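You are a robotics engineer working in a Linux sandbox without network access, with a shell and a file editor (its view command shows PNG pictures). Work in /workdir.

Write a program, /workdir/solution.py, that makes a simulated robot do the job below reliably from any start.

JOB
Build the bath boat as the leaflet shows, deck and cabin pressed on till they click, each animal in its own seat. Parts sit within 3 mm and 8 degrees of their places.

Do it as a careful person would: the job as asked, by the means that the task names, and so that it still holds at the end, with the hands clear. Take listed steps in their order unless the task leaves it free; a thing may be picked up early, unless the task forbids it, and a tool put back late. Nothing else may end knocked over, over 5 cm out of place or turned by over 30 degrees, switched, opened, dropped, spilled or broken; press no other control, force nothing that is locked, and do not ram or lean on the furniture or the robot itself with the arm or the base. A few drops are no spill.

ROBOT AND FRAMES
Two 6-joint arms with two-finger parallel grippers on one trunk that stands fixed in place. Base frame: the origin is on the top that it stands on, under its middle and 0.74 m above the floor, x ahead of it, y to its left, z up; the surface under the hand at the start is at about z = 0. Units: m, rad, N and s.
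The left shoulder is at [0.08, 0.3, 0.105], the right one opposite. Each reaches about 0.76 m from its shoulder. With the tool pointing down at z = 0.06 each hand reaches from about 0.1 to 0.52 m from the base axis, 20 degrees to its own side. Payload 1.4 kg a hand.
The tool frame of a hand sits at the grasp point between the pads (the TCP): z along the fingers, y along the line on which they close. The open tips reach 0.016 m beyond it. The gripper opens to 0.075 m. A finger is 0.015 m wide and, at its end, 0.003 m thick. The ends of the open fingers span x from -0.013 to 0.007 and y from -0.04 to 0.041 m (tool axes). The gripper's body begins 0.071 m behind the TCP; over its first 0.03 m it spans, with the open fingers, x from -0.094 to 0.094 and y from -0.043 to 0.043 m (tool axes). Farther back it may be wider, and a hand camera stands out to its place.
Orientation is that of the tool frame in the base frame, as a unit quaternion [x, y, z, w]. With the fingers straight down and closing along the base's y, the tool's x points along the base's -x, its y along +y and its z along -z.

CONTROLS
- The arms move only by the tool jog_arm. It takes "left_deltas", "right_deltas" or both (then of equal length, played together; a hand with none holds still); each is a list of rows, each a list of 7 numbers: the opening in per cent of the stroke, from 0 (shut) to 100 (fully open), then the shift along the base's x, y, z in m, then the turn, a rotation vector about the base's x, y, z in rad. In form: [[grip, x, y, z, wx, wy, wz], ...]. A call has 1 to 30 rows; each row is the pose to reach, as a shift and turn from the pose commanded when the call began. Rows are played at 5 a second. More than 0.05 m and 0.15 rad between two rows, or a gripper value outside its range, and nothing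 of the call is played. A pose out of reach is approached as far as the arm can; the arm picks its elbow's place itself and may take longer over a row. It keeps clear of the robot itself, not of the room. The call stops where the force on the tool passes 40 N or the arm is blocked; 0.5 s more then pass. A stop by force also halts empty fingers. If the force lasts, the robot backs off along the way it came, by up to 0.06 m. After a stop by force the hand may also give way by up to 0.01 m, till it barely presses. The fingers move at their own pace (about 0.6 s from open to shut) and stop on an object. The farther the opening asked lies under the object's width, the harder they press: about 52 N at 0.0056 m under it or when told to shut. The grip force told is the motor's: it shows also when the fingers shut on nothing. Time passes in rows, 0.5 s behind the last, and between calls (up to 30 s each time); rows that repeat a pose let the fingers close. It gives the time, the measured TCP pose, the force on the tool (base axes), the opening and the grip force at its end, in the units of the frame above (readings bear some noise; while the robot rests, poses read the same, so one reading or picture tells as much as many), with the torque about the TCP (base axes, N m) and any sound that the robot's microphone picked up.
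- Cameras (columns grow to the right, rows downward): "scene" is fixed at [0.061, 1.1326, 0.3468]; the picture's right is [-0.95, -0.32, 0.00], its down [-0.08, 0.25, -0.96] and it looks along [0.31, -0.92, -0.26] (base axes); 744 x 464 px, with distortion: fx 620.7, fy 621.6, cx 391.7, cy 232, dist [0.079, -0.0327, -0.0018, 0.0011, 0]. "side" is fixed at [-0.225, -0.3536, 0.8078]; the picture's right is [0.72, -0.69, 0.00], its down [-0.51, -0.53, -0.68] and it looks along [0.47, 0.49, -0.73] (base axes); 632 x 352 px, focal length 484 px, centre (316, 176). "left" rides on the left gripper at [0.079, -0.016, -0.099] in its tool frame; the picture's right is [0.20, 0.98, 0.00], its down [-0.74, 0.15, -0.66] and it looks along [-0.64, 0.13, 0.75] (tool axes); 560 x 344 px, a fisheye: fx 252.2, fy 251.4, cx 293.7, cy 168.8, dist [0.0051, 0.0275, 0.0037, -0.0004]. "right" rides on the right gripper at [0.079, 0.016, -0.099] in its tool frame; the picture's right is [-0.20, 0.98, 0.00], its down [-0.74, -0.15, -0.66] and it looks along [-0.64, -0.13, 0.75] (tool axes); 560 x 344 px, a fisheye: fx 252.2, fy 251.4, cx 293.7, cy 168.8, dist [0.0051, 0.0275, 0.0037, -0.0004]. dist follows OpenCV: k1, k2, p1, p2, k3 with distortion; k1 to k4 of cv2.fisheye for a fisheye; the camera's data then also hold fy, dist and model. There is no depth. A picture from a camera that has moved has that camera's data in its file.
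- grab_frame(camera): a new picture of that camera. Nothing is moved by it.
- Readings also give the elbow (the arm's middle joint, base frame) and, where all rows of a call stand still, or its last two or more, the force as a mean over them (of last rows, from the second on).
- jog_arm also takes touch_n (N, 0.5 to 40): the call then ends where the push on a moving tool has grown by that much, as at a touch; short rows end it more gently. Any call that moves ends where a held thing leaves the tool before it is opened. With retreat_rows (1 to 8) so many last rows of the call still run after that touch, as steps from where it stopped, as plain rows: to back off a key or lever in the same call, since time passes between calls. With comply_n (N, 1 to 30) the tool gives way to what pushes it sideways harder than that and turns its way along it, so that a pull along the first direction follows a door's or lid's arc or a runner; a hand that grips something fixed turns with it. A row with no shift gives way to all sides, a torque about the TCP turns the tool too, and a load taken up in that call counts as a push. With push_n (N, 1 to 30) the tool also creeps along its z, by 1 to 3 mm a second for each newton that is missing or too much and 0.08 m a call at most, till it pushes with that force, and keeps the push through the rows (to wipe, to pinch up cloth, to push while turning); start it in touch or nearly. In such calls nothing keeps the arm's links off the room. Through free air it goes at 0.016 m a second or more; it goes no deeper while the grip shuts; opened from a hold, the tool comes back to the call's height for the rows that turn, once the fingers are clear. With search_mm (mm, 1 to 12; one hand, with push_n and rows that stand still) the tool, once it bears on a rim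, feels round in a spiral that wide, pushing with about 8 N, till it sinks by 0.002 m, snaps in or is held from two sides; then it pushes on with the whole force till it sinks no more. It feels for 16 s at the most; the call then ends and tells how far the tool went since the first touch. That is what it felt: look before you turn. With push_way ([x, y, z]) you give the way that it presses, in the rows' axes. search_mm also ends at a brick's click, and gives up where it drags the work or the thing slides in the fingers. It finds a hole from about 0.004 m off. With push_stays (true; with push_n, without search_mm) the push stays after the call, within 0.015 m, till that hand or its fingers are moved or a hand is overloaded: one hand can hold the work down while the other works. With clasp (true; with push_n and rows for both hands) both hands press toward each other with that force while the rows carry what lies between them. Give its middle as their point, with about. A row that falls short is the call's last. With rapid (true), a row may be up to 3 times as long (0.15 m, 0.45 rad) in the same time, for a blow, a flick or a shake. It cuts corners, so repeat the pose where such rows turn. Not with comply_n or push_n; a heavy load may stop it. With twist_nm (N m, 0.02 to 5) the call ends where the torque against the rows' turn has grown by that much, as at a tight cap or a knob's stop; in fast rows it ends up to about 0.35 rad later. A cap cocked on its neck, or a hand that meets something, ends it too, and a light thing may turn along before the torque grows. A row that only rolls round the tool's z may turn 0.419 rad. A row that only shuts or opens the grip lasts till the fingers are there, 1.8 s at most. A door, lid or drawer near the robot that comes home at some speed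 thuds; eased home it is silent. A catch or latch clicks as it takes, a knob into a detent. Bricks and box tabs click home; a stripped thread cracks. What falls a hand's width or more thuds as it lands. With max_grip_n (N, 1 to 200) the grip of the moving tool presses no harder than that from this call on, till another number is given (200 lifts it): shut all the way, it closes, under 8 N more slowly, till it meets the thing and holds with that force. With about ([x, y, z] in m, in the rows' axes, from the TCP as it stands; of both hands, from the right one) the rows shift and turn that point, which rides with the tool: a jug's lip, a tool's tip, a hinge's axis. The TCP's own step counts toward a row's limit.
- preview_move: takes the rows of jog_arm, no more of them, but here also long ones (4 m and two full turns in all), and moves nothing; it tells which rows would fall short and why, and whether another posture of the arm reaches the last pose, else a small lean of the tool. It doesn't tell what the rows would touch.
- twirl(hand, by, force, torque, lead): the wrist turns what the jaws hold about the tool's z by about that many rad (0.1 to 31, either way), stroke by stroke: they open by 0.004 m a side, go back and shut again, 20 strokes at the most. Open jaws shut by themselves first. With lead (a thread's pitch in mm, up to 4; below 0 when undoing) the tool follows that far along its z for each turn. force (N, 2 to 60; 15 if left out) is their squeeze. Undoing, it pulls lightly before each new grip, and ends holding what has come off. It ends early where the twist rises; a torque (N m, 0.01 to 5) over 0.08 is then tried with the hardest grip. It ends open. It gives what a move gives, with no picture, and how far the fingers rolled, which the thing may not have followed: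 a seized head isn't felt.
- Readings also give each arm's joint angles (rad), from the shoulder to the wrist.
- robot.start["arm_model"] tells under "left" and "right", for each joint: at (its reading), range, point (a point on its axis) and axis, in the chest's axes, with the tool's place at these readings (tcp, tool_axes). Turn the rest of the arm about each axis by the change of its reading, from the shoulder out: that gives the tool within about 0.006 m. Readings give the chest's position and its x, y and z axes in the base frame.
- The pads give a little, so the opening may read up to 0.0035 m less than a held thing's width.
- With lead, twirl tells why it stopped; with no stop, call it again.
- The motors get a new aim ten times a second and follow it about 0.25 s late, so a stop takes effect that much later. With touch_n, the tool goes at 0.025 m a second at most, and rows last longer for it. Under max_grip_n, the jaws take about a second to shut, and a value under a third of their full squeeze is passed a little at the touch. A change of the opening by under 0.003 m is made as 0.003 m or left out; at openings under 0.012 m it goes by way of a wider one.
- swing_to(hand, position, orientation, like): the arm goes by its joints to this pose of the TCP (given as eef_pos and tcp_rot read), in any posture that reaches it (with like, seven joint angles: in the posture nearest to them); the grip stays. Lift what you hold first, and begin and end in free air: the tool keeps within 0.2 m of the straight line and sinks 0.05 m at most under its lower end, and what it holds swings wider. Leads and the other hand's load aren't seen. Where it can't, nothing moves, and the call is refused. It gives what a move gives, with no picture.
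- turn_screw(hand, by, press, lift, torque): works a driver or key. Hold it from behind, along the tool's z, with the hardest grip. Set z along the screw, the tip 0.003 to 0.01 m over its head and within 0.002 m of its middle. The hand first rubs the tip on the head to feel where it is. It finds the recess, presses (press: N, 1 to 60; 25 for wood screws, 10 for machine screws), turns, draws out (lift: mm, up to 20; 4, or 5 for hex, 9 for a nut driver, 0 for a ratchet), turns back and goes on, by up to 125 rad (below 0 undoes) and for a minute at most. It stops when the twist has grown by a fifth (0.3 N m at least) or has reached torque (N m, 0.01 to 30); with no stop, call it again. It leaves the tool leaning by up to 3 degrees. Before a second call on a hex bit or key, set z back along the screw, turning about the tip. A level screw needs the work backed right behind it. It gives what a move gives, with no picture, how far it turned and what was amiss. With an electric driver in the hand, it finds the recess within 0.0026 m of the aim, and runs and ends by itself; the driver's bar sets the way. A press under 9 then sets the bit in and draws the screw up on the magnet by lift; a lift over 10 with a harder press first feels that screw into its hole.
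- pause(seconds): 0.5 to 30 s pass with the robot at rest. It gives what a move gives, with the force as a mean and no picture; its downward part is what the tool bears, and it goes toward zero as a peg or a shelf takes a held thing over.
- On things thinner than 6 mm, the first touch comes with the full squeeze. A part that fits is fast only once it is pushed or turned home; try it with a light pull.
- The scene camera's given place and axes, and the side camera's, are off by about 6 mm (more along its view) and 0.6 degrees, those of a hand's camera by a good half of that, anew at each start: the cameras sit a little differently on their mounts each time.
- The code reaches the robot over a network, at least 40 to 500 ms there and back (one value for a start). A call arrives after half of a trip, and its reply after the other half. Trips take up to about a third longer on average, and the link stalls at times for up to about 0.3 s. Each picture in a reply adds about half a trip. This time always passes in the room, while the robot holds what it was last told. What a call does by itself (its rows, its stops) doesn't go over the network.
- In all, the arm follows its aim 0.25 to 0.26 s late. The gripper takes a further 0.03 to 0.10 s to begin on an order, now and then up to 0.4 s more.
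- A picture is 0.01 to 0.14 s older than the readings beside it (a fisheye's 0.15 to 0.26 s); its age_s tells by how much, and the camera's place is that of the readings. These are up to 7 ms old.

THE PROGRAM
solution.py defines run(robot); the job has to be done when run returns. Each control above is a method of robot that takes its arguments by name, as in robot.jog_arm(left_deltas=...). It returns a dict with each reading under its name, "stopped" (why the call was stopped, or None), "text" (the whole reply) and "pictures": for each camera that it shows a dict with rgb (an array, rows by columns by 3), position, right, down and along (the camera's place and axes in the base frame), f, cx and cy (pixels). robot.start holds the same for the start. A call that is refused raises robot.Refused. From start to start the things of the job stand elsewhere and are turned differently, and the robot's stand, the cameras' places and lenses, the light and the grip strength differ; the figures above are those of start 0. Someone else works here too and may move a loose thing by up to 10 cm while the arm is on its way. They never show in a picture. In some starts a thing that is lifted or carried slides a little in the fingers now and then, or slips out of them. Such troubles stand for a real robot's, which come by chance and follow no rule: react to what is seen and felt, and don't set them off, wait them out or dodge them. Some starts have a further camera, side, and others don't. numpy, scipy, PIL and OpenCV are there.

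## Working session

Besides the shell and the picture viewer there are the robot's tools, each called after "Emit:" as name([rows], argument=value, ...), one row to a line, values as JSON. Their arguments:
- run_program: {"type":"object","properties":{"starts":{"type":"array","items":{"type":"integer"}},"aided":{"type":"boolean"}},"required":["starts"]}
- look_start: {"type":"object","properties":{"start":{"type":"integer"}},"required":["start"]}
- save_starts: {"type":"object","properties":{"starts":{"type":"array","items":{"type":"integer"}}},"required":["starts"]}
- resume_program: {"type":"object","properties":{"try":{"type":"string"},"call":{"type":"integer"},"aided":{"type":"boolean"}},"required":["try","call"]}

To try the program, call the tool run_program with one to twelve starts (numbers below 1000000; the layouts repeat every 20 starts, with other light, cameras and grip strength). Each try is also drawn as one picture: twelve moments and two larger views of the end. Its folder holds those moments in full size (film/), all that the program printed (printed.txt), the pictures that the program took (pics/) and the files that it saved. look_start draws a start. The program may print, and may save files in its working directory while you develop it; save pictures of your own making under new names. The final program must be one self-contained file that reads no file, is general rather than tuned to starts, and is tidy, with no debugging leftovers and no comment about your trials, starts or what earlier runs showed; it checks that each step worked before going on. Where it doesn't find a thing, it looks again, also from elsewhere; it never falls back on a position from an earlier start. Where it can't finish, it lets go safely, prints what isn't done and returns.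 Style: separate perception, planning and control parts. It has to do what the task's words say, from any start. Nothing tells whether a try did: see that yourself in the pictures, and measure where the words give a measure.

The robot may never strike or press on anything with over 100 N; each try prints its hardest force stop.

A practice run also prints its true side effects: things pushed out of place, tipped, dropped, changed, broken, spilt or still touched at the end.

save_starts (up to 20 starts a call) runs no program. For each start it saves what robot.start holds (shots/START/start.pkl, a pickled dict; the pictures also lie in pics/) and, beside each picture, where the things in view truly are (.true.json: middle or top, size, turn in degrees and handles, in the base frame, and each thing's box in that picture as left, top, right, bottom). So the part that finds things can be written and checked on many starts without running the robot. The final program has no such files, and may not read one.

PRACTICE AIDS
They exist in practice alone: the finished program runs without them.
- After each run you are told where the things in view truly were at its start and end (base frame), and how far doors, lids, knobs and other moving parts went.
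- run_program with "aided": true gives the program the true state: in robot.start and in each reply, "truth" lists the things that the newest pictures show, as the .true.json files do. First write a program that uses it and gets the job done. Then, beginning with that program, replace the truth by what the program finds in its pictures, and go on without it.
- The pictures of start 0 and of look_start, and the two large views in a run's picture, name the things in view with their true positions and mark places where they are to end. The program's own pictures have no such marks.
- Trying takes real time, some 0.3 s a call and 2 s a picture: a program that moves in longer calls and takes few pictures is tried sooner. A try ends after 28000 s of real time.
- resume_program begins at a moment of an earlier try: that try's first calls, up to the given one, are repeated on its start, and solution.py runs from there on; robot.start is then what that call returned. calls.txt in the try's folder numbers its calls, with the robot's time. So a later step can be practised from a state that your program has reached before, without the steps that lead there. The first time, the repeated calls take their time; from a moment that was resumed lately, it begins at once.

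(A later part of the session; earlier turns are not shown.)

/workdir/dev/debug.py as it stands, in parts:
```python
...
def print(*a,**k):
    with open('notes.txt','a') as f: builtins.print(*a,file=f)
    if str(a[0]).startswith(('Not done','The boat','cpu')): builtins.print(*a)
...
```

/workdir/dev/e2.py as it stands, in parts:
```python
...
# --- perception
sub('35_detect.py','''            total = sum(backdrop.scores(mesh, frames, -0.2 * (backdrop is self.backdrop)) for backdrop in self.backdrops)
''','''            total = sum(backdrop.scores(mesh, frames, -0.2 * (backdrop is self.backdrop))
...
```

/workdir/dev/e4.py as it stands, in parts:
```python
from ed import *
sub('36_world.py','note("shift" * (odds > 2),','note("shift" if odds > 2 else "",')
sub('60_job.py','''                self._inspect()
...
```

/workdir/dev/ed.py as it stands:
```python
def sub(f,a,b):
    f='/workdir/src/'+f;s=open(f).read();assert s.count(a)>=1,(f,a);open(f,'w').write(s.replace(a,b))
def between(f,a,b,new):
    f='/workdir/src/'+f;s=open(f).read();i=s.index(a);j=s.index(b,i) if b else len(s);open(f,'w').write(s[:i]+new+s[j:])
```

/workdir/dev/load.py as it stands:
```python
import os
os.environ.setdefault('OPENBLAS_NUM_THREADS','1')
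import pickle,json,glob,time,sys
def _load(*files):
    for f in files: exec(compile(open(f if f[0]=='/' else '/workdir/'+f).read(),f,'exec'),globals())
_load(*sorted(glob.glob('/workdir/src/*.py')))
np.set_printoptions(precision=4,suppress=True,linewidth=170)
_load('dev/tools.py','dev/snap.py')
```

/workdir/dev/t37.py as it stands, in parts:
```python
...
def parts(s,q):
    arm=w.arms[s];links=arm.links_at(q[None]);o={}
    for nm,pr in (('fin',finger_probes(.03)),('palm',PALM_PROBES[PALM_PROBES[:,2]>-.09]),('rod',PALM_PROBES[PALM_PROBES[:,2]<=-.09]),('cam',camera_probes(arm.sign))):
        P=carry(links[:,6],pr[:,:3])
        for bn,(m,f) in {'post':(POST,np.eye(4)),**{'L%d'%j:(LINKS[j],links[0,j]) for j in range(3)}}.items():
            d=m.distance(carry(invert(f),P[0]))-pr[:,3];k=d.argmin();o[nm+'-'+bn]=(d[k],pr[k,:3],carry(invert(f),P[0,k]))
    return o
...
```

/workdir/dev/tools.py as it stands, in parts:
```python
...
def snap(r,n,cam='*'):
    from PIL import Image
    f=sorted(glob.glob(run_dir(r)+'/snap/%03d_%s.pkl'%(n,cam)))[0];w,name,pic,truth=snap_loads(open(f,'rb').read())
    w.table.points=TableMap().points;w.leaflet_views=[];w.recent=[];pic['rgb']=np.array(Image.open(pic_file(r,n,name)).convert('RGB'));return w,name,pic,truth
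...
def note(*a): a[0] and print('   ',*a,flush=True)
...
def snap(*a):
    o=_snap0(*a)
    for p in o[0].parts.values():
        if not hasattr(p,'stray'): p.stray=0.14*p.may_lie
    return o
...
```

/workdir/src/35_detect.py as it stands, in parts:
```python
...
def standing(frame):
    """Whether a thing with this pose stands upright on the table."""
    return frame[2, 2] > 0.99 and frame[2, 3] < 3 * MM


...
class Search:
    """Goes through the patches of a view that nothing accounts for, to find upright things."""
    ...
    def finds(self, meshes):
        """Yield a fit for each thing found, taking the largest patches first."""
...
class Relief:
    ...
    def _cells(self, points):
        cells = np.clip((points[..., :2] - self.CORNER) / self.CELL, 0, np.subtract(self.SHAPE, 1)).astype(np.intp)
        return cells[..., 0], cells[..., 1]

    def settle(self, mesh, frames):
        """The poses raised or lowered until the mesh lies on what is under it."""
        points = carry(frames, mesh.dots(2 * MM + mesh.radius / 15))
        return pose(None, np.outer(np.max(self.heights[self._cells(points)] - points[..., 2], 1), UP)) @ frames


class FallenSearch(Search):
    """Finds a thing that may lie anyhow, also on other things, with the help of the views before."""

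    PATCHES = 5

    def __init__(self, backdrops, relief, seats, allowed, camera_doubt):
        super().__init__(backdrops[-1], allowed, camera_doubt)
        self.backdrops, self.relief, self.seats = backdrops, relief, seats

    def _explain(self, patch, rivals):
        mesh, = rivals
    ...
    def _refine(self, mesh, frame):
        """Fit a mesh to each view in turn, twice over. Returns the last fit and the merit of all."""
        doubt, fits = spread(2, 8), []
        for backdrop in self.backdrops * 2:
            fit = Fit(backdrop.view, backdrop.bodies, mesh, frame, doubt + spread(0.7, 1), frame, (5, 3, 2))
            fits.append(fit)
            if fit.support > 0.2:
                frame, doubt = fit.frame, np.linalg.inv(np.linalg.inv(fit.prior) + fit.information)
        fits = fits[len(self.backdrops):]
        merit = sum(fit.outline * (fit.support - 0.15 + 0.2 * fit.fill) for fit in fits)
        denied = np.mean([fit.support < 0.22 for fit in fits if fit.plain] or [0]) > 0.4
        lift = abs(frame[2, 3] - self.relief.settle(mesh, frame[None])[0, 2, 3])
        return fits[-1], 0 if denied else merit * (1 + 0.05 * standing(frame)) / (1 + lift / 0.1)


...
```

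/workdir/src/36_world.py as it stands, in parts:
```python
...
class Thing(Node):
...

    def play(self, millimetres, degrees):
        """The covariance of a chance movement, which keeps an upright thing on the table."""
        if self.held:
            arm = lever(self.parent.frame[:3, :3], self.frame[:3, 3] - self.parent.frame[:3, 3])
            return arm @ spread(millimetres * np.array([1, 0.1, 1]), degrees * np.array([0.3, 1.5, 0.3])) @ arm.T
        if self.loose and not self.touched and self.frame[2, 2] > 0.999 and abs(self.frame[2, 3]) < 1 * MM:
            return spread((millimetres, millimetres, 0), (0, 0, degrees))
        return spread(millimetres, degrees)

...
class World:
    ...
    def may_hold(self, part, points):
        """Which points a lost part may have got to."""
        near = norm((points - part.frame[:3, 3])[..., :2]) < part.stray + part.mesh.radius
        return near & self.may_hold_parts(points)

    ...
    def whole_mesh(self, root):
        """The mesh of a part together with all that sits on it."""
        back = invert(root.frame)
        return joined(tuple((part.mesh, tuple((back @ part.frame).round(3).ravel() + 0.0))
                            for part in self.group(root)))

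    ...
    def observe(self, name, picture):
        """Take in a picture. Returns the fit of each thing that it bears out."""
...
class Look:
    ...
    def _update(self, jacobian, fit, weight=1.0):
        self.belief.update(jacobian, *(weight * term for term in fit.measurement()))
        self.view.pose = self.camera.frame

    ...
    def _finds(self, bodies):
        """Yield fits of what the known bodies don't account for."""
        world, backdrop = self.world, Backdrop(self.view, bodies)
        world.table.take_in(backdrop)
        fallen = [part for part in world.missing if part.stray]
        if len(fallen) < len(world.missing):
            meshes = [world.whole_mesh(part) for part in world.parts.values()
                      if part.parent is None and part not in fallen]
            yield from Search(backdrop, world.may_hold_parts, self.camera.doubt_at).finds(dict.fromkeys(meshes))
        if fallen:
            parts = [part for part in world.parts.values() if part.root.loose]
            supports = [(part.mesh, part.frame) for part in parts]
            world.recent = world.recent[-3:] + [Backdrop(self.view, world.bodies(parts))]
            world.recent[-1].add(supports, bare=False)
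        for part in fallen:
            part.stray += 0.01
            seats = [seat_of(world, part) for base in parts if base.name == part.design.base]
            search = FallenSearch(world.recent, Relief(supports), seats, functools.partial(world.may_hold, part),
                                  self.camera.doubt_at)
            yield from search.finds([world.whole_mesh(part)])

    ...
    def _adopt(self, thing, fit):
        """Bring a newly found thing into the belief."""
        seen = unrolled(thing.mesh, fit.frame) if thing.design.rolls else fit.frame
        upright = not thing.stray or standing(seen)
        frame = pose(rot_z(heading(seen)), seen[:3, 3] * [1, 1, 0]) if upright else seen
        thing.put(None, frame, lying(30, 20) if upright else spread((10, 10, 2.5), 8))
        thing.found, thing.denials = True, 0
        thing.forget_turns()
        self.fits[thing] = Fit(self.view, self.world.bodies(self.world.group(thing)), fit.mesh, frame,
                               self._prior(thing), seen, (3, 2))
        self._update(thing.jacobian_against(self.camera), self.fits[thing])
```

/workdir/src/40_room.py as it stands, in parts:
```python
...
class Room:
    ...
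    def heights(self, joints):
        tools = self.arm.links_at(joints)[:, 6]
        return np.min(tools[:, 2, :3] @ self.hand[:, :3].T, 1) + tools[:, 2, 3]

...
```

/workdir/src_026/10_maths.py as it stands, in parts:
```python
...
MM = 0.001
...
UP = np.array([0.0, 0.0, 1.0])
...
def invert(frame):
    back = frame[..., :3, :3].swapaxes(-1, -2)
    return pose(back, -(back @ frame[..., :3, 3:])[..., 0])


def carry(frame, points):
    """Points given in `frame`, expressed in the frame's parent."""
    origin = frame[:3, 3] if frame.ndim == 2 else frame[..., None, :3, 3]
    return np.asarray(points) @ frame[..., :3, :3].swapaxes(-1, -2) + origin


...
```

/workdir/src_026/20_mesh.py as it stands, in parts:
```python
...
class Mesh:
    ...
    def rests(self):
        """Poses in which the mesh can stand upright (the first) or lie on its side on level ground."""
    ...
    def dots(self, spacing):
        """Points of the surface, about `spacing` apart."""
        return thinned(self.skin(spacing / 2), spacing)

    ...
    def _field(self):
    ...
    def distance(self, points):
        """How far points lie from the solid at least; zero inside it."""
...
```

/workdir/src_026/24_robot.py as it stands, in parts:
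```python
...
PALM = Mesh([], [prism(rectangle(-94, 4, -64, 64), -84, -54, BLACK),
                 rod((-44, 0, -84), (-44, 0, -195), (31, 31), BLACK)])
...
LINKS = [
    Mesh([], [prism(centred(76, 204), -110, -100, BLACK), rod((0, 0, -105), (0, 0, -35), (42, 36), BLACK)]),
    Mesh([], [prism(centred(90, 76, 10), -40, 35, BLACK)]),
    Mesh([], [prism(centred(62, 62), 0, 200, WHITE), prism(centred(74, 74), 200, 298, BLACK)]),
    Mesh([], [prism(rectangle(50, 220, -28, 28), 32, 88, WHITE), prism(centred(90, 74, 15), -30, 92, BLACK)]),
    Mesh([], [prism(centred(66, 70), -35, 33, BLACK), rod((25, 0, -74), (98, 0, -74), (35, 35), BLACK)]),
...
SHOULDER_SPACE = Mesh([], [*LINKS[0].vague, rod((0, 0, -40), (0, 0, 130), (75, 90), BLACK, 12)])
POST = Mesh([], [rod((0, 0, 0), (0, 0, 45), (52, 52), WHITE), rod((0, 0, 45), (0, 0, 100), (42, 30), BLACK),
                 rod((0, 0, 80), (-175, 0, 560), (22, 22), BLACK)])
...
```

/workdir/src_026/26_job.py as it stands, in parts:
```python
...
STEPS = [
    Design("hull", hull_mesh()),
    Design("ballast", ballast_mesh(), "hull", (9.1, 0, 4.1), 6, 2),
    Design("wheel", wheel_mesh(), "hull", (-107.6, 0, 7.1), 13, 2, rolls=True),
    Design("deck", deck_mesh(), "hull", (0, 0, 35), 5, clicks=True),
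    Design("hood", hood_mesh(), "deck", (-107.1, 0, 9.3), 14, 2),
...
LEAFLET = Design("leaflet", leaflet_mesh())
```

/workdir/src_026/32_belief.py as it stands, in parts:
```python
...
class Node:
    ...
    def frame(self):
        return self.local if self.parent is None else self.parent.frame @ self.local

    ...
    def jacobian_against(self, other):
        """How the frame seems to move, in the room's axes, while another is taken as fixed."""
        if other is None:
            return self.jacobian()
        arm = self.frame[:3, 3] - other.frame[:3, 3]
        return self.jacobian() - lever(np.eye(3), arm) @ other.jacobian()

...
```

```bash
cd /workdir; sed -n 60,267p src/20_mesh.py
```

```text
            depth = np.sum((outline[left, None] - outline[ear]) * inward, 2)
            if depth[k, 0] > 1e-6 and np.sum(depth.min(1) > -1e-6) == 3:
                cap.append(ear)
                left.remove(ear[1])
                break
    a, b, cap = np.arange(count), np.roll(np.arange(count), -1), np.array(cap)
    faces = np.concatenate([cap[:, ::-1], cap + count, np.c_[a, b, b + count],
                            np.c_[a, b + count, a + count]])
    corners = np.concatenate([at_height(outline, z0), at_height(outline, z1)])
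    return corners, faces, np.full(len(faces), paint)


def hollow(outer, inner, z0, z1, paint):
    return loft([at_height(outer, z0), at_height(outer, z1), at_height(inner, z1),
                 at_height(inner, z0)], paint, tube=True)


def lathe(profile, paint, at=(0, 0, 0), sides=20, tube=False):
    """A solid of revolution from (radius, height) pairs."""
    angles = np.arange(sides) * 2 * np.pi / sides
    circle = np.c_[np.cos(angles), np.sin(angles)]
    return loft([at_height(circle * r, z) + at for r, z in profile], paint, tube)


def torus(radius, thickness, paint, sides=24, rounds=12):
    angles = np.arange(rounds) * 2 * np.pi / rounds
    profile = np.c_[radius + thickness * np.cos(angles), thickness * np.sin(angles)]
    return lathe(profile, paint, sides=sides, tube=True)


def ball(centre, radii, paint, sides=16):
    angles = np.linspace(0, np.pi, sides // 2 + 1)[1:-1]
    corners, faces, paints = lathe(np.c_[np.sin(angles), -np.cos(angles)], paint, sides=sides)
    corners[:sides, 2], corners[-sides:, 2] = -1, 1
    return corners * radii + centre, faces, paints


def placed(solid, rotation, position=(0, 0, 0)):
    return solid[0] @ rotation.T + position, solid[1], solid[2]


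def upended(solid, position=(0, 0, 0)):
    """A solid drawn in the x-y plane, stood up into the x-z plane."""
    return placed(solid, rot_x(np.pi / 2), position)


def rod(start, end, radii, paint, sides=8):
    way = np.subtract(end, start).astype(float)
    solid = lathe([(radii[0], 0), (radii[1], norm(way))], paint, sides=sides)
    return placed(solid, turn_onto(UP, way), start)


class Mesh:
    """A painted triangle mesh. Its `vague` solids fill space but promise no edges."""

    def __init__(self, solids, vague=(), spacing=2.0):
        self.solids, self.vague = list(solids), list(vague)
        corners, faces, paints, definite = [], [], [], []
        for index, (points, triangles, paint) in enumerate([*solids, *vague]):
            _, first, same = np.unique(points.round(4) + 0.0, axis=0, return_index=True,
                                       return_inverse=True)
            triangles = first[same.ravel()][triangles]
            real = np.all(triangles != np.roll(triangles, 1, 1), 1)
            triangles = triangles[real]
            if np.linalg.det(points[triangles] - points.mean(0)).sum() < 0:
                triangles = triangles[:, ::-1]
            faces.append(triangles + sum(map(len, corners)))
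            corners.append(points * MM)
            paints.append(paint[real])
            definite += [index < len(solids)] * len(triangles)
        self.corners, self.faces = np.concatenate(corners), np.concatenate(faces)
        self.paints = np.concatenate(paints)
        self.mirrors = MIRROR in self.paints  # then whichever face is up counts as its top
        a, b, c = self.corners[self.faces].transpose(1, 0, 2)
        across = np.cross(b - a, c - a)
        self.normals, self.areas = unit(across), norm(across) / 2
        self.levels = np.sum(self.normals * a, 1)
        self.low, self.high = self.corners.min(0), self.corners.max(0)
        self.middle = (self.low + self.high) / 2
        self.radius = norm(self.corners - self.middle).max()
        self._sample_edges(spacing * MM, np.array(definite))

    def _sample_edges(self, spacing, definite):
        ends = np.sort(np.stack([self.faces, np.roll(self.faces, -1, 1)], -1).reshape(-1, 2), 1)
        order = np.lexsort(ends.T)
        ends, sides = ends[order][::2], (order // 3).reshape(-1, 2)
        bend = np.sum(self.normals[sides[:, 0]] * self.normals[sides[:, 1]], 1)
        border = self.paints[sides[:, 0]] != self.paints[sides[:, 1]]
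        way = self.corners[ends[:, 1]] - self.corners[ends[:, 0]]
        wanted = ((bend < 0.9998) | border) & definite[sides[:, 0]]
        counts = np.where(wanted, np.ceil(norm(way) / spacing), 0).astype(int)
        edge = np.repeat(np.arange(len(ends)), counts)
        share = (np.arange(len(edge)) - (np.cumsum(counts) - counts)[edge] + 0.5) / counts[edge]
        self.edge_points = self.corners[ends[edge, 0]] + way[edge] * share[:, None]
        self.edge_ways = way[edge] / counts[edge, None]
        self.edge_faces = sides[edge]
        self.edge_sharp = ((bend < 0.6) | border)[edge]

    def outline_samples(self, eye):
        """Indices of the edge points that are a crease or an outline as seen from `eye`."""
        front = (self.normals @ eye > self.levels)[self.edge_faces]
        return np.flatnonzero((front[:, 0] != front[:, 1]) | (front[:, 0] & self.edge_sharp))

    def cast(self, eye, rays):
        """Distance and paint of the first face that each unit ray from `eye` meets."""
        depth, paint = np.full(len(rays), np.inf), np.full(len(rays), TABLE)
        offset = self.middle - eye
        reach = offset @ offset - self.radius ** 2
        near = np.flatnonzero(rays @ offset > math.sqrt(reach) if reach > 0 else depth > 0)
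        if len(near) == 0:
            return depth, paint
        front = np.flatnonzero(self.normals @ eye > self.levels + 1e-9)
        corners = self.corners[self.faces[front]] - eye
        walls = unit(np.cross(np.roll(corners, -1, 1), corners)).astype(np.float32)
        walls = np.ascontiguousarray(walls.transpose(1, 2, 0))
        for begin in range(0, len(near) if len(front) else 0, 512):
            chunk = near[begin:begin + 512]
            some = rays[chunk].astype(np.float32)
            inside = np.minimum(np.minimum(some @ walls[0], some @ walls[1]), some @ walls[2])
            ray, face = np.divmod(np.flatnonzero(inside > -1e-7), len(front))
            ray, face = chunk[ray], front[face]
            far = ((self.levels[face] - self.normals[face] @ eye)
                   / np.minimum(np.sum(self.normals[face] * rays[ray], 1), -1e-9))
            order = np.argsort(-far)
            depth[ray[order]], paint[ray[order]] = far[order], self.paints[face[order]]
        return depth, paint

    def _looks(self):
        looks, gap = [], 2.5 * MM + 0.04 * self.radius
        for direction in VIEWPOINTS:
            axes = turn_onto(UP, direction)
            flat = (self.corners - self.middle) @ axes[:, :2]
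            low, size = flat.min(0) - 2 * gap, np.ptp(flat, axis=0) + 4 * gap
            grid = low + size * (np.arange(1100)[:, None] * [0.754878, 0.569840] % 1)
            eye, rays = self.middle + direction, unit(grid @ axes[:, :2].T - direction)
            depth, paint = self.cast(eye, rays)
            hits = np.flatnonzero(np.isfinite(depth))
            apart, nearest = cKDTree(grid[hits]).query(grid)
            beside = np.flatnonzero((apart > gap) & (apart < 2 * gap))
            chosen = np.r_[np.resize(hits, INNER_POINTS), np.resize(beside, OUTER_POINTS)]
            source = hits[nearest[chosen]]
            looks.append((eye + rays[chosen] * depth[source, None], paint[source],
                          size.prod() * len(hits) / len(rays)))
        return [np.array(column) for column in zip(*looks)]

    def looks_from(self, eyes):
        """For each eye: points on the mesh and then beside it, their paints, and its seen area."""
        nearest = np.argmax((eyes - self.middle) @ VIEWPOINTS.T, -1)
        return [column[nearest] for column in self._looks]

    def main_paints(self):
        shares = np.bincount(self._looks[1].ravel()) / self._looks[1].size
        return [paint for paint in np.flatnonzero(shares > 0.15) if paint != MIRROR]

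    def centre(self):
        """The centre of mass, were the mesh a thin shell."""
        return self.areas @ self.corners[self.faces].mean(1) / self.areas.sum()

    def rests(self):
        """Poses in which the mesh can stand upright (the first) or lie on its side on level ground."""
        planes = ConvexHull(self.corners - self.centre).equations
        downs, heights = planes[:, :3], -planes[:, 3]
        lowest = np.where(downs @ downs.T > 0.95, heights, np.inf).min(1)
        rests = [np.eye(4)]
        for k in [] if self.mirrors else np.argsort(heights):
            tipping = np.max((self.corners - self.centre) @ unit(downs[k] + 0.1 * VIEWPOINTS).T, 0)
            steady = heights[k] < min(lowest[k], tipping.min()) + 0.3 * MM
            if steady and downs[k, 2] < 0.7 and all(rest[2, :3] @ downs[k] > -0.87 for rest in rests):
                rests.append(pose(turn_onto(downs[k], -UP), UP * (heights[k] + downs[k] @ self.centre)))
        return np.array(rests)

    def skin(self, spacing):
        """Points that cover the whole surface, no farther apart than `spacing`."""
        points = [self.corners]
        for a, b, c in self.corners[self.faces]:
            u = np.linspace(0, 1, int(max(norm(b - a), norm(c - a)) / spacing) + 2)[:, None, None]
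            v = np.linspace(0, 1, int(norm(c - b) / spacing) + 2)[:, None]
            points.append((a + u * (b - a + v * (c - b))).reshape(-1, 3))
        return np.concatenate(points)

    @functools.lru_cache(64)
    def dots(self, spacing):
        """Points of the surface, about `spacing` apart."""
        return thinned(self.skin(spacing / 2), spacing)

    def _field(self):
        cell = max(0.7 * MM, np.prod(self.high - self.low) ** (1 / 3) / 100)
        low = self.low - FIELD_MARGIN * cell
        size = np.ceil((self.high - self.low) / cell).astype(int) + 2 * FIELD_MARGIN + 1
        solid = np.zeros(size, bool)
        solid[tuple(np.round((self.skin(0.8 * cell) - low) / cell).astype(int).T)] = True
        empty = ~ndimage.binary_fill_holes(solid)
        return low, cell, ndimage.distance_transform_edt(empty).astype(np.float32)

    def distance(self, points):
        """How far points lie from the solid at least; zero inside it."""
        low, cell, field = self._field
        at = (points - low) / cell
        within = np.clip(at, 0, np.array(field.shape) - 1)
        index, beyond = (within + 0.5).astype(np.intp), norm(at - within)
        near = field[index[..., 0], index[..., 1], index[..., 2]]
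        return cell * np.sqrt(near ** 2 + beyond * (beyond + 2 * FIELD_MARGIN))
```

```bash
cd /workdir; cat src/44_hops.py; cat dev/t86.py
```

```text
# ======================================================================================
# Planning: how a part gets to its seat
# ======================================================================================

LIFT = 0.012  # how far a part is raised from the table, or stays above its entry, in transit
STANDOFF = 0.012  # how far from a part the fingertips wait
HOP_COST = 2.0


def seat_error(world, part):
    """The step from a part's seat to the part, in the seat's axes, its symmetry allowed for."""
    local, turns = invert(seat_of(world, part)) @ part.frame, part.design.turns
    yaw = wrap(heading(local) * turns) / turns if turns else 0
    return difference(local, pose(rot_z(heading(local) - yaw)))


def sits_well(world, part, leeway=1.0):
    """Whether a part is at its seat, as far as it can be told."""
    error = seat_error(world, part) / leeway
    doubt = np.diag(world.belief.doubt(part.jacobian_against(part.parent)))
    return (norm(error[:3]) < 2.2 * MM + math.sqrt(doubt[:3].max()) / 2
            and norm(error[3:] * [1, 1, 1.25]) < 5 * DEG + math.sqrt(doubt[3:].max()))


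def raised(frames, height):
    return shift(z=height) @ frames


def backed(tools, distance):
    return pose(tools[..., :3, :3], tools[..., :3, 3] - tools[..., :3, 2] * np.asarray(distance)[..., None])


def strain(joints, balks=()):
    """How awkward postures are, the more so near one that an arm balked at; infinite out of bounds."""
    room = np.minimum(joints - SAFE_LOW, SAFE_HIGH - joints)
    cost = np.sum(np.maximum(1 - room / [0.3, 0.3, 0.35, 0.1, 0.4, 0.3], 0) ** 2, -1)
    cost += 0.05 * joints[..., 5] ** 2 + 0.3 * (joints[..., 4] - np.pi / 2) ** 2
    cost += sum(4 * np.exp(-(norm((joints - balk) * JOINT_PACE) / 0.08) ** 2) for balk in balks)
    return np.where(np.all(room > 0, -1), cost, np.inf)


class Station:
    """A place where a part is picked up or put down, and what each grasp would cost there.

    It may also be a stack of places at which the part lies in the same way.
    """

    def __init__(self, world, part, frame, lift=LIFT, slack=PICK_SLACK, care=1.0):
        self.world, self.part, self.frame = world, part, frame
        self.lift, self.slack, self.care = lift, slack, care
        self.grasps = grasps_of(part.design)
        self.usable = self.grasps.clear_table(frame.reshape(-1, 4, 4)[0])
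        self.gone, self.added = world.group(part), []  # things to think away, and bodies to think there

    def postures(self, arm, chosen):
        """The joints at the grasp, at the lift and at the standoff."""
        tools = self.frame[..., None, :, :] @ self.grasps.tools[chosen]
        standoffs = self.grasps.depths[chosen] + 2 * STANDOFF
        return arm.joints_for(np.array([tools, raised(tools, self.lift), backed(tools, standoffs)]))

    def reach_costs(self, arm, chosen):
        upward = (self.frame[..., None, 2:3, :3] @ self.grasps.tools[chosen, :3, 2:3])[..., 0, 0]
        costs = strain(self.postures(arm, chosen), arm.balks).max(0) + 2.5 * self.care * (1 + upward)
        return np.where(self.usable[chosen], costs, np.inf)

    def bare_costs(self):
        """The cost of every grasp for the better arm, were nothing in the way."""
        return np.min([self.reach_costs(arm, slice(None)) for arm in self.world.arms.values()], 0)

    def costs(self, arm, chosen=None):
        """The cost of every grasp, or of the chosen ones, with all that stands around."""
        costs = np.full(len(self.grasps.tools), np.inf)
        chosen = np.flatnonzero(self.usable) if chosen is None else chosen
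        costs[chosen] = self.reach_costs(arm, chosen)
        for width in np.unique(self.grasps.widths[np.isfinite(costs)]):
            same = np.flatnonzero(np.isfinite(costs) & (self.grasps.widths == width))
            shut, wide = (self._room(arm, min(width + slack, STROKE)) for slack in (-1 * MM, self.slack))
            grasp, lift, standoff = self.postures(arm, same)
            gaps = np.ones(len(same))
            for room, postures in ((wide, grasp), (shut, grasp), (wide, standoff), (shut, lift)):
                left = gaps > TIGHT
                gaps[left] = np.minimum(gaps[left], room.clearance(postures[left]))
            costs[same] += np.where(gaps > TIGHT, 0.75 * (AMPLE / np.clip(gaps, TIGHT, AMPLE) - 1) ** 1.5, np.inf)
        return costs

    def least_cost(self):
        return min(np.min(self.costs(arm) + self.grasps.costs) for arm in self.world.arms.values())

    def _room(self, arm, width):
        room = Room(self.world, arm, width, without=[*self.gone, *self.world.arms.values()])
        room.bodies += self.added
        return room


def seat_station(world, part):
    station = Station(world, part, seat_of(world, part), part.design.entry * MM + 2 * LIFT, RELEASE_SLACK,
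                      care=6.0 if part.design.clicks else 2.0)
    station.usable &= [station.grasps.pinch_of(k).seats for k in range(len(station.usable))]
    return station


@dataclasses.dataclass
class Hop:
    """One pick and place. The two grasps differ by a turn of the part that changes nothing."""

    part: Thing
    arm: ArmModel
    pick: int
    place: int
    site: np.ndarray  # where the part is put on the table, or None for its seat
    cost: float


def cheapest(hops):
    possible = [hop for hop in hops if hop is not None and np.isfinite(hop.cost)]
    return min(possible, key=lambda hop: hop.cost, default=None)


def best_hop(part, arm, pick_costs, place_costs, site=None):
    grasps = grasps_of(part.design)
    totals = pick_costs + grasps.shared(place_costs) + grasps.costs
    pick = np.argmin(totals)
    place = np.argmin(np.where(grasps.families == grasps.families[pick], place_costs, np.inf))
    return Hop(part, arm, pick, place, site, totals[pick])


def free_sites(world, part, rest, spacing=0.025):
    """Poses on the table, lying as in `rest`, that leave room around a part, and how cramped each is."""
    x, y = np.meshgrid(np.arange(-0.1, 0.7, spacing), np.arange(-0.7, 0.7, spacing))
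    spots = np.c_[x.ravel(), y.ravel(), np.zeros(x.size)]
    spots = spots[world.table.surely_inside(spots, world.things) > 0.01]
    turns = np.arange(0, 360 // (part.design.turns or 360) if rest[2, 2] > 0.97 else 360, 15) * DEG
    sites = pose(rot_z(turns), spots[:, None]).reshape(-1, 4, 4) @ rest
    probes = load_probes(part.mesh)[:, :3]
    outline = probes[np.unique((carry(rest, probes)[:, :2] / 0.016).round() + 0.0, axis=0, return_index=True)[1]]
    points = carry(sites, outline)[..., :2]
    gaps = world.table.surely_inside(points, world.things).min(1) + 0.055
    room = np.full(len(sites), 0.07)
    bodies = [(thing.mesh, thing.frame, thing.root.name in ("hull", "leaflet"))
              for thing in world.things if thing.root is not part]
    bodies += [(LINKS[0], arm.links[0], False) for arm in world.arms.values()] + [(POST, np.eye(4), True)]
    for tall in (False, True):
        taken = np.concatenate([carry(frame, load_probes(mesh)[:, :3]) for mesh, frame, kind in bodies if kind == tall])
        left = gaps > 0.022
        apart = cKDTree(taken[taken[:, 2] < 0.15, :2]).query(points[left], distance_upper_bound=0.12)[0].min(1)
        gaps[left], room[left] = np.minimum(gaps[left], apart), np.minimum(room[left], apart / (1 + 0.6 * tall))
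    return sites[gaps > 0.022], 3 * (1 - room[gaps > 0.022] / 0.07) ** 2


def kindred(grasps, costs, most=30):
    """The grasps of the families that cost least, and of a sample of the others."""
    order = np.argsort(costs + grasps.costs)[:np.isfinite(costs).sum()]
    families = list(dict.fromkeys(grasps.families[order]))
    families = families[:most // 2] + families[most // 2::max(2 * len(families) // most, 1)]
    return np.flatnonzero(np.isin(grasps.families, families))


def pick_costs(world, part):
    """For each arm, what each grasp costs as the part stands; in a hand, only its grasp counts."""
    if not part.held:
        station = Station(world, part, raised(part.frame, 0 if part.perched else -part.bottom))
        return {arm: station.costs(arm) + part.dislike[arm.side] for arm in world.arms.values()}
    gaps = grasps_of(part.design).gaps_from(invert(part.local))
    return {arm: np.where((gaps == gaps.min()) & (arm is part.parent), 0, np.inf) for arm in world.arms.values()}


def plan_hop(world, part):
    """The next hop on the cheapest way to a part's seat, straight or by way of the table."""
    grasps, arms = grasps_of(part.design), world.arms.values()
    picks = pick_costs(world, part)
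    seats = {arm: seat_station(world, part).costs(arm) + part.dislike[arm.side] for arm in arms}
    straight = cheapest(best_hop(part, arm, picks[arm], seats[arm]) for arm in arms)
    picking, seating = (min(np.min(costs[arm] + grasps.costs) for arm in arms) for costs in (picks, seats))
    if straight and straight.cost <= picking + seating + HOP_COST or picking + seating == np.inf:
        return straight
    roundabout = np.where(grasps.clear_table(np.eye(4)), seating + 3 * HOP_COST, np.inf)
    onward = {arm: np.minimum(seats[arm], roundabout) for arm in arms}
    rests = [np.eye(4)] + [part.rest] * bool(part.rest[2, 2] < 0.97)
    return cheapest([straight] + [hop_to_table(world, part, rest, picks, onward) for rest in rests])


def hop_to_table(world, part, rest, picks, onward):
    """The best hop to a site, given what each arm's grasps cost before it and after it."""
    sites, crowding = free_sites(world, part, rest)
    if len(sites) == 0:
        return None
    stations = Station(world, part, sites)
    grasps, barred = stations.grasps, stations.grasps.shared(np.where(stations.usable, 0, np.inf))
    ends = [{arm: (costs, kindred(grasps, costs + barred)) for arm, costs in end.items()} for end in (picks, onward)]
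    hopes, best = HOP_COST + crowding + sum(hopes_at(stations, end) for end in ends), None
    for _ in range(30):
        k = np.argmin(hopes)
        if hopes[k] >= (best.cost - 0.3 if best else np.inf):
            break
        station = Station(world, part, sites[k])
        there, further = (cheapest(best_hop(part, arm, costs, station.costs(arm, chosen), sites[k])
                                   for arm, (costs, chosen) in end.items()) for end in ends)
        if there and further:
            there.cost += further.cost + HOP_COST + crowding[k]
            best = cheapest([best, there])
        hopes += np.exp(-norm(difference(sites, sites[k]) * [30, 30, 30, 2, 2, 2]))
        hopes[k] = np.inf
    return best


def hopes_at(stations, end):
    """For a stack of sites, the least that a hop between each and one end can cost."""
    grasps, hopes = stations.grasps, np.full(len(stations.frame), np.inf)
    for arm, (costs, chosen) in end.items():
        for family in np.unique(grasps.families[chosen]):
            members = np.flatnonzero(grasps.families == family)
            usable = members[stations.usable[members]]
            here = stations.reach_costs(arm, usable).min(1, initial=np.inf)
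            hopes = np.minimum(hopes, here + np.min(costs[members] + grasps.costs[members]))
    return hopes


def plan_clearing(world, part):
    """A hop that takes a part to where there is room for it."""
    anyhow = dict.fromkeys(world.arms.values(), np.zeros(len(grasps_of(part.design).tools)))
    return hop_to_table(world, part, part.rest, pick_costs(world, part), anyhow)


def boxed_in(world, part):
    """Whether the growing boat will make a loose part much harder to pick up than it is now."""
    hull, earlier = world.parts["hull"], STEPS[1:STEPS.index(part.design)]
    near = 0.1 if Station(world, part, part.frame).bare_costs().min() < 0.6 else 0.25
    if hull.mesh.distance(carry(invert(hull.frame), part.frame[:3, 3])) > near:
        return False
    later = Station(world, part, part.frame)
    later.gone += [world.parts[design.name] for design in earlier]
    later.added += [(design.mesh, hull.frame @ nominal_frame(design), 0) for design in earlier]
    return later.least_cost() > Station(world, part, part.frame).least_cost() + HOP_COST


def hindrances(world, part):
    """The loose parts near a part or its seat, the nearest first."""
    places = np.array([part.frame[:3, 3], seat_of(world, part)[:3, 3]])
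    gaps = {other: other.mesh.distance(carry(invert(other.frame), places)).min()
            for other in world.parts.values() if other.loose and other.design.base and other is not part}
    return sorted((other for other in gaps if gaps[other] < 0.1), key=gaps.get)


def nominal_frame(design):
    """Where a part belongs, in the hull's frame."""
    if design.base is None:
        return np.eye(4)
    base = next(other for other in STEPS if other.name == design.base)
    return nominal_frame(base) @ shift(*np.array(design.seat) * MM)


def obstruction(world, part, berths):
    """How much harder the hull makes it to pick up a part, for each of a stack of hull poses."""
    grasps, probes = grasps_of(part.design), np.r_[PALM_PROBES, camera_probes(0), finger_probes(0.04)[::8]]
    costs = Station(world, part, part.frame).bare_costs() + grasps.costs
    order = np.argsort(costs)[:np.isfinite(costs).sum()]
    extra = np.full(len(berths), 15.0)
    for k in order[np.unique((np.linspace(0, 1, 25) ** 2 * len(order) * 0.99).astype(int))[:len(order)]]:
        points = carry(part.frame @ grasps.tools[k], probes[:, :3])
        low = points[:, 2] < max(0.06, points[:, 2].min() + 1 * MM)
        gaps = gaps_to(world.parts["hull"].mesh, berths, points[low], probes[low, 3])
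        extra = np.minimum(extra, costs[k] - costs[order[0]] + np.interp(gaps, (3 * MM, 15 * MM), (15, 0)))
    return extra


def build_costs(world, berths):
    """Roughly what it would cost to build the boat, for each of a stack of hull poses."""
    total = np.zeros(len(berths))
    towers = [(POST, np.eye(4))] + [(SHOULDER_SPACE, arm.links[0]) for arm in world.arms.values()]
    towers += [(LEAFLET.mesh, world.leaflet.frame)] * world.leaflet.found
    for part in world.parts.values():
        if part.loose and part.design.base:
            grasps, seats = grasps_of(part.design), berths @ nominal_frame(part.design)
            pinch, lean, depth, way = grasps.kinds.T
            plain = np.flatnonzero((grasps.costs < 0.45) & np.isin(lean, (-30, 0, 30)) & (way % 45 == 0)
                                   & (depth == [grasps.pinches[int(k)].depths[0] for k in pinch]))
            picks = {arm: np.full(len(grasps.costs), np.inf) for arm in world.arms.values()}
            for arm, costs in picks.items():
                costs[plain] = Station(world, part, part.frame).reach_costs(arm, plain)
            station = Station(world, part, seats, care=6.0 if part.design.clicks else 2.0)
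            straight = hopes_at(station, {arm: (costs, plain) for arm, costs in picks.items()})
            seating = hopes_at(station, {arm: (np.zeros(len(costs)), plain) for arm, costs in picks.items()})
            picking = min(3, *(costs.min() for costs in picks.values()))
            total += np.minimum(np.minimum(straight, picking + HOP_COST + seating), 15)
            total += obstruction(world, part, berths)
            apart = world.parts["hull"].mesh.distance(carry(invert(berths), part.frame[None, :3, 3]))[:, 0]
            total += HOP_COST * np.clip(2 - (apart - part.mesh.radius / 2) / 0.03, 0, 1)
            for mesh, frame in towers:
                total += 40 * (0.14 - gaps_to(mesh, frame, seats[:, None, :3, 3] + 0.06 * UP, 0, 0.14))
    return total


def plan_berth(world, hull):
    """A hop that takes the hull to where the boat is clearly easier to build, or None."""
    grasps, picks = grasps_of(hull.design), pick_costs(world, hull)
    sites, crowding = free_sites(world, hull, np.eye(4))
    if len(sites) == 0:
        return None
    end = {arm: (costs, kindred(grasps, costs)) for arm, costs in picks.items()}
    moving = hopes_at(Station(world, hull, sites), end) + crowding
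    fair = RANDOM.permutation(np.flatnonzero(np.isfinite(moving)))[:900]
    totals = build_costs(world, np.r_[hull.frame[None], sites[fair]])
    staying, totals = np.inf if hull.held else totals[0], totals[1:] + moving[fair]
    note("berth", round(staying, 1), len(fair), np.sort(totals)[:3].round(1))
    for k in fair[np.argsort(totals)[:min(20, np.sum(totals < staying - 2 * HOP_COST))]]:
        station = Station(world, hull, sites[k])
        hop = cheapest(best_hop(hull, arm, costs, station.costs(arm, chosen), sites[k])
                       for arm, (costs, chosen) in end.items())
        if hop:
            return hop
    return None
from load import *
import resource,tracemalloc
rss=lambda:resource.getrusage(resource.RUSAGE_SELF).ru_maxrss//1024
print('after load',rss())
w,cam,pic,truth=snap('030_start160',9);w.observe(cam,pic);print('after observe',rss())
tracemalloc.start()
def meas(name):
    f=globals()[name]
    def g(*a,**k):
        tracemalloc.reset_peak();b=tracemalloc.get_traced_memory()[0];r=f(*a,**k);p=(tracemalloc.get_traced_memory()[1]-b)/1e6
        if p>60: print('  ',name,round(p),'MB')
        return r
    globals()[name]=g
for n in('free_sites','hopes_at','obstruction','pick_costs'): meas(n)
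t=time.time();print(hop_text(w,w.parts['hull'],plan_berth(w,w.parts['hull'])),time.time()-t,rss())
print('held',tracemalloc.get_traced_memory()[0]/1e6)
for n in ('deck','wheel','lion','mast'):
    t=time.time();print(n,hop_text(w,w.parts[n],plan_clearing(w,w.parts[n])),time.time()-t,rss())
print('held',tracemalloc.get_traced_memory()[0]/1e6)
```

```bash
cd /workdir/dev; cat > e130.py <<'E'
from ed import *
sub('36_world.py','''        if len(fallen) < len(world.missing):
            meshes = [world.whole_mesh(part) for part in world.parts.values()
                      if part.parent is None and part not in fallen]
            yield from Search(backdrop, world.may_hold_parts, self.camera.doubt_at).finds(dict.fromkeys(meshes))
''','''        meshes = dict.fromkeys(world.whole_mesh(part) for part in world.parts.values() if part.parent is None)
        for fit in Search(backdrop, world.may_hold_parts, self.camera.doubt_at).finds(meshes):
            if not any(world.whole_mesh(part) is fit.mesh and world.may_hold(part, fit.frame[:3, 3]) for part in fallen):
                yield fit
''')
sub('36_world.py','''        """Yield fits of what the known bodies don't account for."""''','''        """Yield fits of what the known bodies don't account for: upright, or anyhow near where it was lost."""''')
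sub('36_world.py','''        self._update(thing.jacobian_against(self.camera), self.fits[thing])
''','''        self._update(thing.jacobian_against(self.camera), self.fits[thing])
        for other in self.world.parts.values():
            if other is not thing and other.loose and not thing.stray and thing.engulfs(other):
                note("mistaken", other.name, "for", thing.name)
                other.found = False
''')
sub('36_world.py','''    def play(self, millimetres, degrees):''','''    def engulfs(self, other):
        """Whether another thing is believed to be, to a good part, inside this one."""
        points = carry(invert(self.frame) @ other.frame, other.mesh.dots(3 * MM))
        return np.mean(self.mesh.distance(points) == 0) > 0.05

    def play(self, millimetres, degrees):''')
sub('35_detect.py','''[..., 2], 1), UP)) @ frames

''','''[..., 2], 1), UP)) @ frames

    def steadies(self, mesh, frame):
        """Whether a mesh can stay in a pose: it is at rest, or has something to lean on."""
        under = self.heights[self._cells(carry(frame, mesh.dots(3 * MM)))]
        return under.any() or np.max(mesh.rests[:, 2, :3] @ frame[2, :3]) > 0.9 - 0.08 * (len(mesh.rests) > 1)

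''')
sub('35_detect.py','''        lift = abs(frame[2, 3] - self.relief.settle(mesh, frame[None])[0, 2, 3])
        return fits[-1], 0 if denied else merit * (1 + 0.05 * standing(frame)) / (1 + lift / 0.1)''','''        if denied or not self.relief.steadies(mesh, frame):
            return fits[-1], 0
        lift = abs(frame[2, 3] - self.relief.settle(mesh, frame[None])[0, 2, 3])
        return fits[-1], merit * (1 + 0.05 * standing(frame)) / (1 + lift / 0.1)''')
E
PYTHONPATH=. python3 e130.py; cat build.py; cat load.py | head -60; python3 - <<'E'
from load import *
for d in STEPS: print(d.name,len(d.mesh.rests),[r[2,:3].round(2) for r in d.mesh.rests][:12] if len(d.mesh.rests)<6 else '')
E
```

```text
import glob,sys,re
src='\n\n'.join(open(f).read().strip('\n')+'\n' for f in sorted(glob.glob('/workdir/src/*.py')))
if 'final' in sys.argv:
    src=re.sub(r'(?m)^ +note\(.*\n','',src)
    assert not re.search(r'\b(note|show6|hop_text|open)\(',src);compile(src,'solution.py','exec')
else:
    src="import os\nos.environ.setdefault('OPENBLAS_NUM_THREADS','1')\n"+src+'\n'+''.join(open('/workdir/dev/'+f).read() for f in ['tools.py','snap.py']+[a for a in sys.argv[1:]]+['debug.py'])
open('/workdir/solution.py','w').write(src);print(len(src.splitlines()),'lines')
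import os
os.environ.setdefault('OPENBLAS_NUM_THREADS','1')
import pickle,json,glob,time,sys
def _load(*files):
    for f in files: exec(compile(open(f if f[0]=='/' else '/workdir/'+f).read(),f,'exec'),globals())
_load(*sorted(glob.glob('/workdir/src/*.py')))
np.set_printoptions(precision=4,suppress=True,linewidth=170)
_load('dev/tools.py','dev/snap.py')
hull 3 [array([0., 0., 1.]), array([-0.03, -0.98,  0.18]), array([-0.03,  0.98,  0.18])]
ballast 1 [array([0., 0., 1.])]
wheel 17 
deck 1 [array([0., 0., 1.])]
hood 5 [array([0., 0., 1.]), array([-1.,  0.,  0.]), array([1., 0., 0.]), array([-0.,  1.,  0.]), array([-0., -1.,  0.])]
cabin 5 [array([0., 0., 1.]), array([-0., -1.,  0.]), array([-0.,  1.,  0.]), array([1., 0., 0.]), array([-1., -0.,  0.])]
roof 5 [array([0., 0., 1.]), array([-0.,  1.,  0.]), array([-0., -1.,  0.]), array([1., 0., 0.]), array([-1.,  0.,  0.])]
aft funnel 12 
fore funnel 12 
mast 6 
lifebuoy 15 
lion 6 
giraffe 7 
fox 8 
```

```bash
cd /workdir/dev; cat > e131.py <<'E'
from ed import *
between('35_detect.py','    def steadies(self, mesh, frame):','\n\nclass FallenSearch','''    def props(self, mesh, frame):
        """Whether there is anything under a mesh that it could lean on."""
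        return self.heights[self._cells(carry(frame, mesh.dots(3 * MM)))].any()
''')
sub('35_detect.py','if denied or not self.relief.steadies(mesh, frame):','if denied or mesh.mirrors and frame[2, 2] < 0.97 and not self.relief.props(mesh, frame):')
E
cat ed.py; PYTHONPATH=. python3 e131.py; sed -n 128,152p ../src/35_detect.py; cat debug.py snap.py
```

```text
def sub(f,a,b):
    f='/workdir/src/'+f;s=open(f).read();assert s.count(a)>=1,(f,a);open(f,'w').write(s.replace(a,b))
def between(f,a,b,new):
    f='/workdir/src/'+f;s=open(f).read();i=s.index(a);j=s.index(b,i) if b else len(s);open(f,'w').write(s[:i]+new+s[j:])
        return max(filter(self._is_new, fits), key=lambda fit: fit.merit, default=None)

    def _is_new(self, fit):
        """Whether a fit shows a thing, and not one that is known."""
        return (fit.support > 0.28 and fit.fill > 0.1 and fit.on_table > 0.3
                and all(norm((fit.frame - frame)[:3, 3]) > 0.012 for mesh, frame in fit.others if mesh is fit.mesh))


class Relief:
    """How high some things stand over the table."""

    CORNER, CELL, SHAPE = (-0.4, -1.2), 2 * MM, (750, 1200)

    def __init__(self, bodies):
        self.heights = np.zeros(self.SHAPE, np.float32)
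        for mesh, frame in bodies:
            points = carry(frame, mesh.dots(0.8 * self.CELL))
            np.maximum.at(self.heights, self._cells(points), points[:, 2])

    def _cells(self, points):
        cells = np.clip((points[..., :2] - self.CORNER) / self.CELL, 0, np.subtract(self.SHAPE, 1)).astype(np.intp)
        return cells[..., 0], cells[..., 1]

    def settle(self, mesh, frames):
        """The poses raised or lowered until the mesh lies on what is under it."""
np.set_printoptions(precision=4,suppress=True,linewidth=170)
import builtins
def print(*a,**k):
    with open('notes.txt','a') as f: builtins.print(*a,file=f)
    if str(a[0]).startswith(('Not done','The boat','cpu')): builtins.print(*a)
class _Log:
    def __init__(s,robot):
        s._r=robot;s.start=robot.start;s.Refused=robot.Refused;s.n=0;s.truth=None;s.log=[];s.t=0
    def __getattr__(s,name):
        def call(**kw):
            r=getattr(s._r,name)(**kw);s.n+=1;s.truth=r.get('truth',s.truth);s.t=r.get('time_s',s.t)
            s.log.append((s.n,name,kw,{k:v for k,v in r.items() if k!='pictures'}));return r
        return call
_observe=World.observe
def _obs(w,name,pic):
    os.makedirs('snap',exist_ok=True)
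    votes=w.table.points;w.table.points=None;lv=w.leaflet_views,w.recent;w.leaflet_views=w.recent=[]
    open('snap/%03d_%s.pkl'%(LOG.n,name),'wb').write(snap_dumps((w,name,{k:v for k,v in pic.items() if k!='rgb'},LOG.truth)));w.table.points=votes;w.leaflet_views,w.recent=lv
    miss=set(w.missing);t=time.process_time();k=_observe(w,name,pic)
    print('    #%d %s t%.0f %.1fs fits:%s%s%s%s'%(LOG.n,name[0],LOG.t,time.process_time()-t,','.join('%s%d'%(x.name.split()[-1][:3],f.support*10) for x,f in k.fits.items()),
        ' DENIED '+','.join(x.name for x in k.denied) if k.denied else '',' NEW '+','.join(x.name for x in miss-set(w.missing)) if miss-set(w.missing) else '',
        ' LOST '+','.join(x.name for x in set(w.missing)-miss) if set(w.missing)-miss else ''),flush=True)
    return k
World.observe=_obs
_run=run
def run(robot):
    global LOG
    LOG=_Log(robot)
    try: _run(LOG)
    finally:
        pickle.dump(LOG.log,open('log.pkl','wb'));print('cpu',time.process_time(),'calls',LOG.n)
import pickle, io, time, sys, os
def _named():
    d={'D:'+x.name:x for x in STEPS+[LEAFLET]}
    d.update({'M:'+x.name:x.mesh for x in STEPS+[LEAFLET]})
    return d
class _P(pickle.Pickler):
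    names={id(v):k for k,v in _named().items()}
    def persistent_id(s,o):
        if isinstance(o,View): return 'V'
        if isinstance(o,type) and o.__name__ in globals() and globals()[o.__name__] is o and o.__module__==World.__module__: return 'C:'+o.__name__
        return s.names.get(id(o))
class _U(pickle.Unpickler):
    def persistent_load(s,k):
        return None if k=='V' else globals()[k[2:]] if k[0]=='C' else _named()[k]
def snap_dumps(o):
    b=io.BytesIO();_P(b).dump(o);return __import__('zlib').compress(b.getvalue(),1)
def snap_loads(b): return _U(io.BytesIO(__import__('zlib').decompress(b))).load()
```

```bash
cd /workdir/dev; cat > e132.py <<'E'
from ed import *
sub('20_mesh.py','''    def _field(self):
''','''    def _field(self):
        """A grid's corner and cell size, and each cell's squared distance (in cells) from the solid."""
''')
sub('20_mesh.py','''        return low, cell, ndimage.distance_transform_edt(empty).astype(np.float32)
''','''        nearest = ndimage.distance_transform_edt(empty, return_distances=False, return_indices=True)
        squares = sum((to - at) ** 2 for to, at in zip(nearest, np.indices(size, np.int32, sparse=True)))
        return low, cell, squares.astype(np.uint16)
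''')
sub('20_mesh.py','np.sqrt(near ** 2 + beyond','np.sqrt(near + beyond')
E
PYTHONPATH=. python3 e132.py; grep -n "_field" ../src/*; python3 t87.py; python3 - <<'E'
from load import *
print([int(m._field[2].max()) for m in [d.mesh for d in STEPS]+[LEAFLET.mesh,*LINKS,PALM,POST,SHOULDER_SPACE]])
E
```

```text
../src/20_mesh.py:250:    def _field(self):
../src/20_mesh.py:264:        low, cell, field = self._field
after load (90, 90)
after observe (202, 163)
    berth 37.0 856 [14.2 14.9 15.1]
l w24 tilt20 r0.27 c0.6 via(0.22,0.03) 13.817657232284546 (326, 260)
deck NONE 1.0834112167358398 (326, 260)
wheel l w42 tilt10 r0.41 c2.1 via(0.20,0.05) 0.5811877250671387 (326, 260)
lion NONE 0.8655960559844971 (326, 260)
mast l w7 tilt10 r0.09 c2.8 via(0.17,0.10) 1.3895165920257568 (326, 260)
[2849, 457, 3129, 3454, 482, 985, 1249, 722, 722, 2134, 1056, 1886, 1954, 2058, 4241, 5584, 457, 722, 3986, 5522, 3556, 10205, 2281]
```

```bash
cd /workdir/dev; cat > t88.py <<'E'
from load import *
w,cam,pic,truth=snap('030_start170',14);w.observe(cam,pic);print([p.name for p in w.missing])
a,b=w.parts['roof'],w.parts['ballast']
print(np.mean(a.mesh.distance(carry(invert(a.frame)@b.frame,b.mesh.dots(3*MM)))==0))
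import load;load.note=lambda *a:0
gs=[];rec=[]
for n in (76,86,107,109,122,134,138,152,155):
    w,cam,pic,truth=snap('030_start170',n);w.guesses=gs;w.recent=rec;t=time.time();w.observe(cam,pic);gs=w.guesses;rec=w.recent
    print(n,'%.1f'%(time.time()-t),w.parts['ballast'].found,(w.parts['ballast'].frame[:3,3]*1000).round(),[((g.frame[:3,3]*1000).round(),round(g.evidence,2)) for g in gs])
E
python3 t88.py
```

```text
    mistaken ballast for roof
['ballast', 'mast']
0.2891891891891892
76 3.9 False [224. 182.  -0.] [(array([536., -67.,   0.]), np.float64(0.21)), (array([ 353., -160.,   -0.]), np.float64(0.08))]
86 0.7 False [224. 182.  -0.] [(array([536., -67.,   0.]), np.float64(0.21)), (array([ 353., -160.,   -0.]), np.float64(0.08))]
107 3.0 False [224. 182.  -0.] [(array([ 353., -160.,   -0.]), np.float64(0.08)), (array([461.,  -9.,  23.]), np.float64(0.27))]
109 1.3 False [224. 182.  -0.] [(array([ 353., -160.,   -0.]), np.float64(0.08)), (array([461.,  -9.,  23.]), np.float64(0.27))]
122 4.3 False [225. 182.  -0.] [(array([ 353., -160.,   -0.]), np.float64(0.08)), (array([461.,  -9.,  23.]), np.float64(0.27))]
134 0.8 False [224. 182.  -0.] [(array([ 353., -160.,   -0.]), np.float64(0.08)), (array([461.,  -9.,  23.]), np.float64(0.27))]
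138 1.0 False [224. 182.  -0.] [(array([ 353., -160.,   -0.]), np.float64(0.08)), (array([461.,  -9.,  23.]), np.float64(0.27))]
152 6.9 False [224. 182.  -0.] [(array([ 353., -160.,   -0.]), np.float64(0.08)), (array([461.,  -9.,  23.]), np.float64(0.27)), (array([547., -68.,   2.]), np.float64(0.46))]
155 5.7 False [224. 182.  -0.] [(array([ 353., -160.,   -0.]), np.float64(0.08)), (array([461.,  -9.,  23.]), np.float64(0.27))]
```

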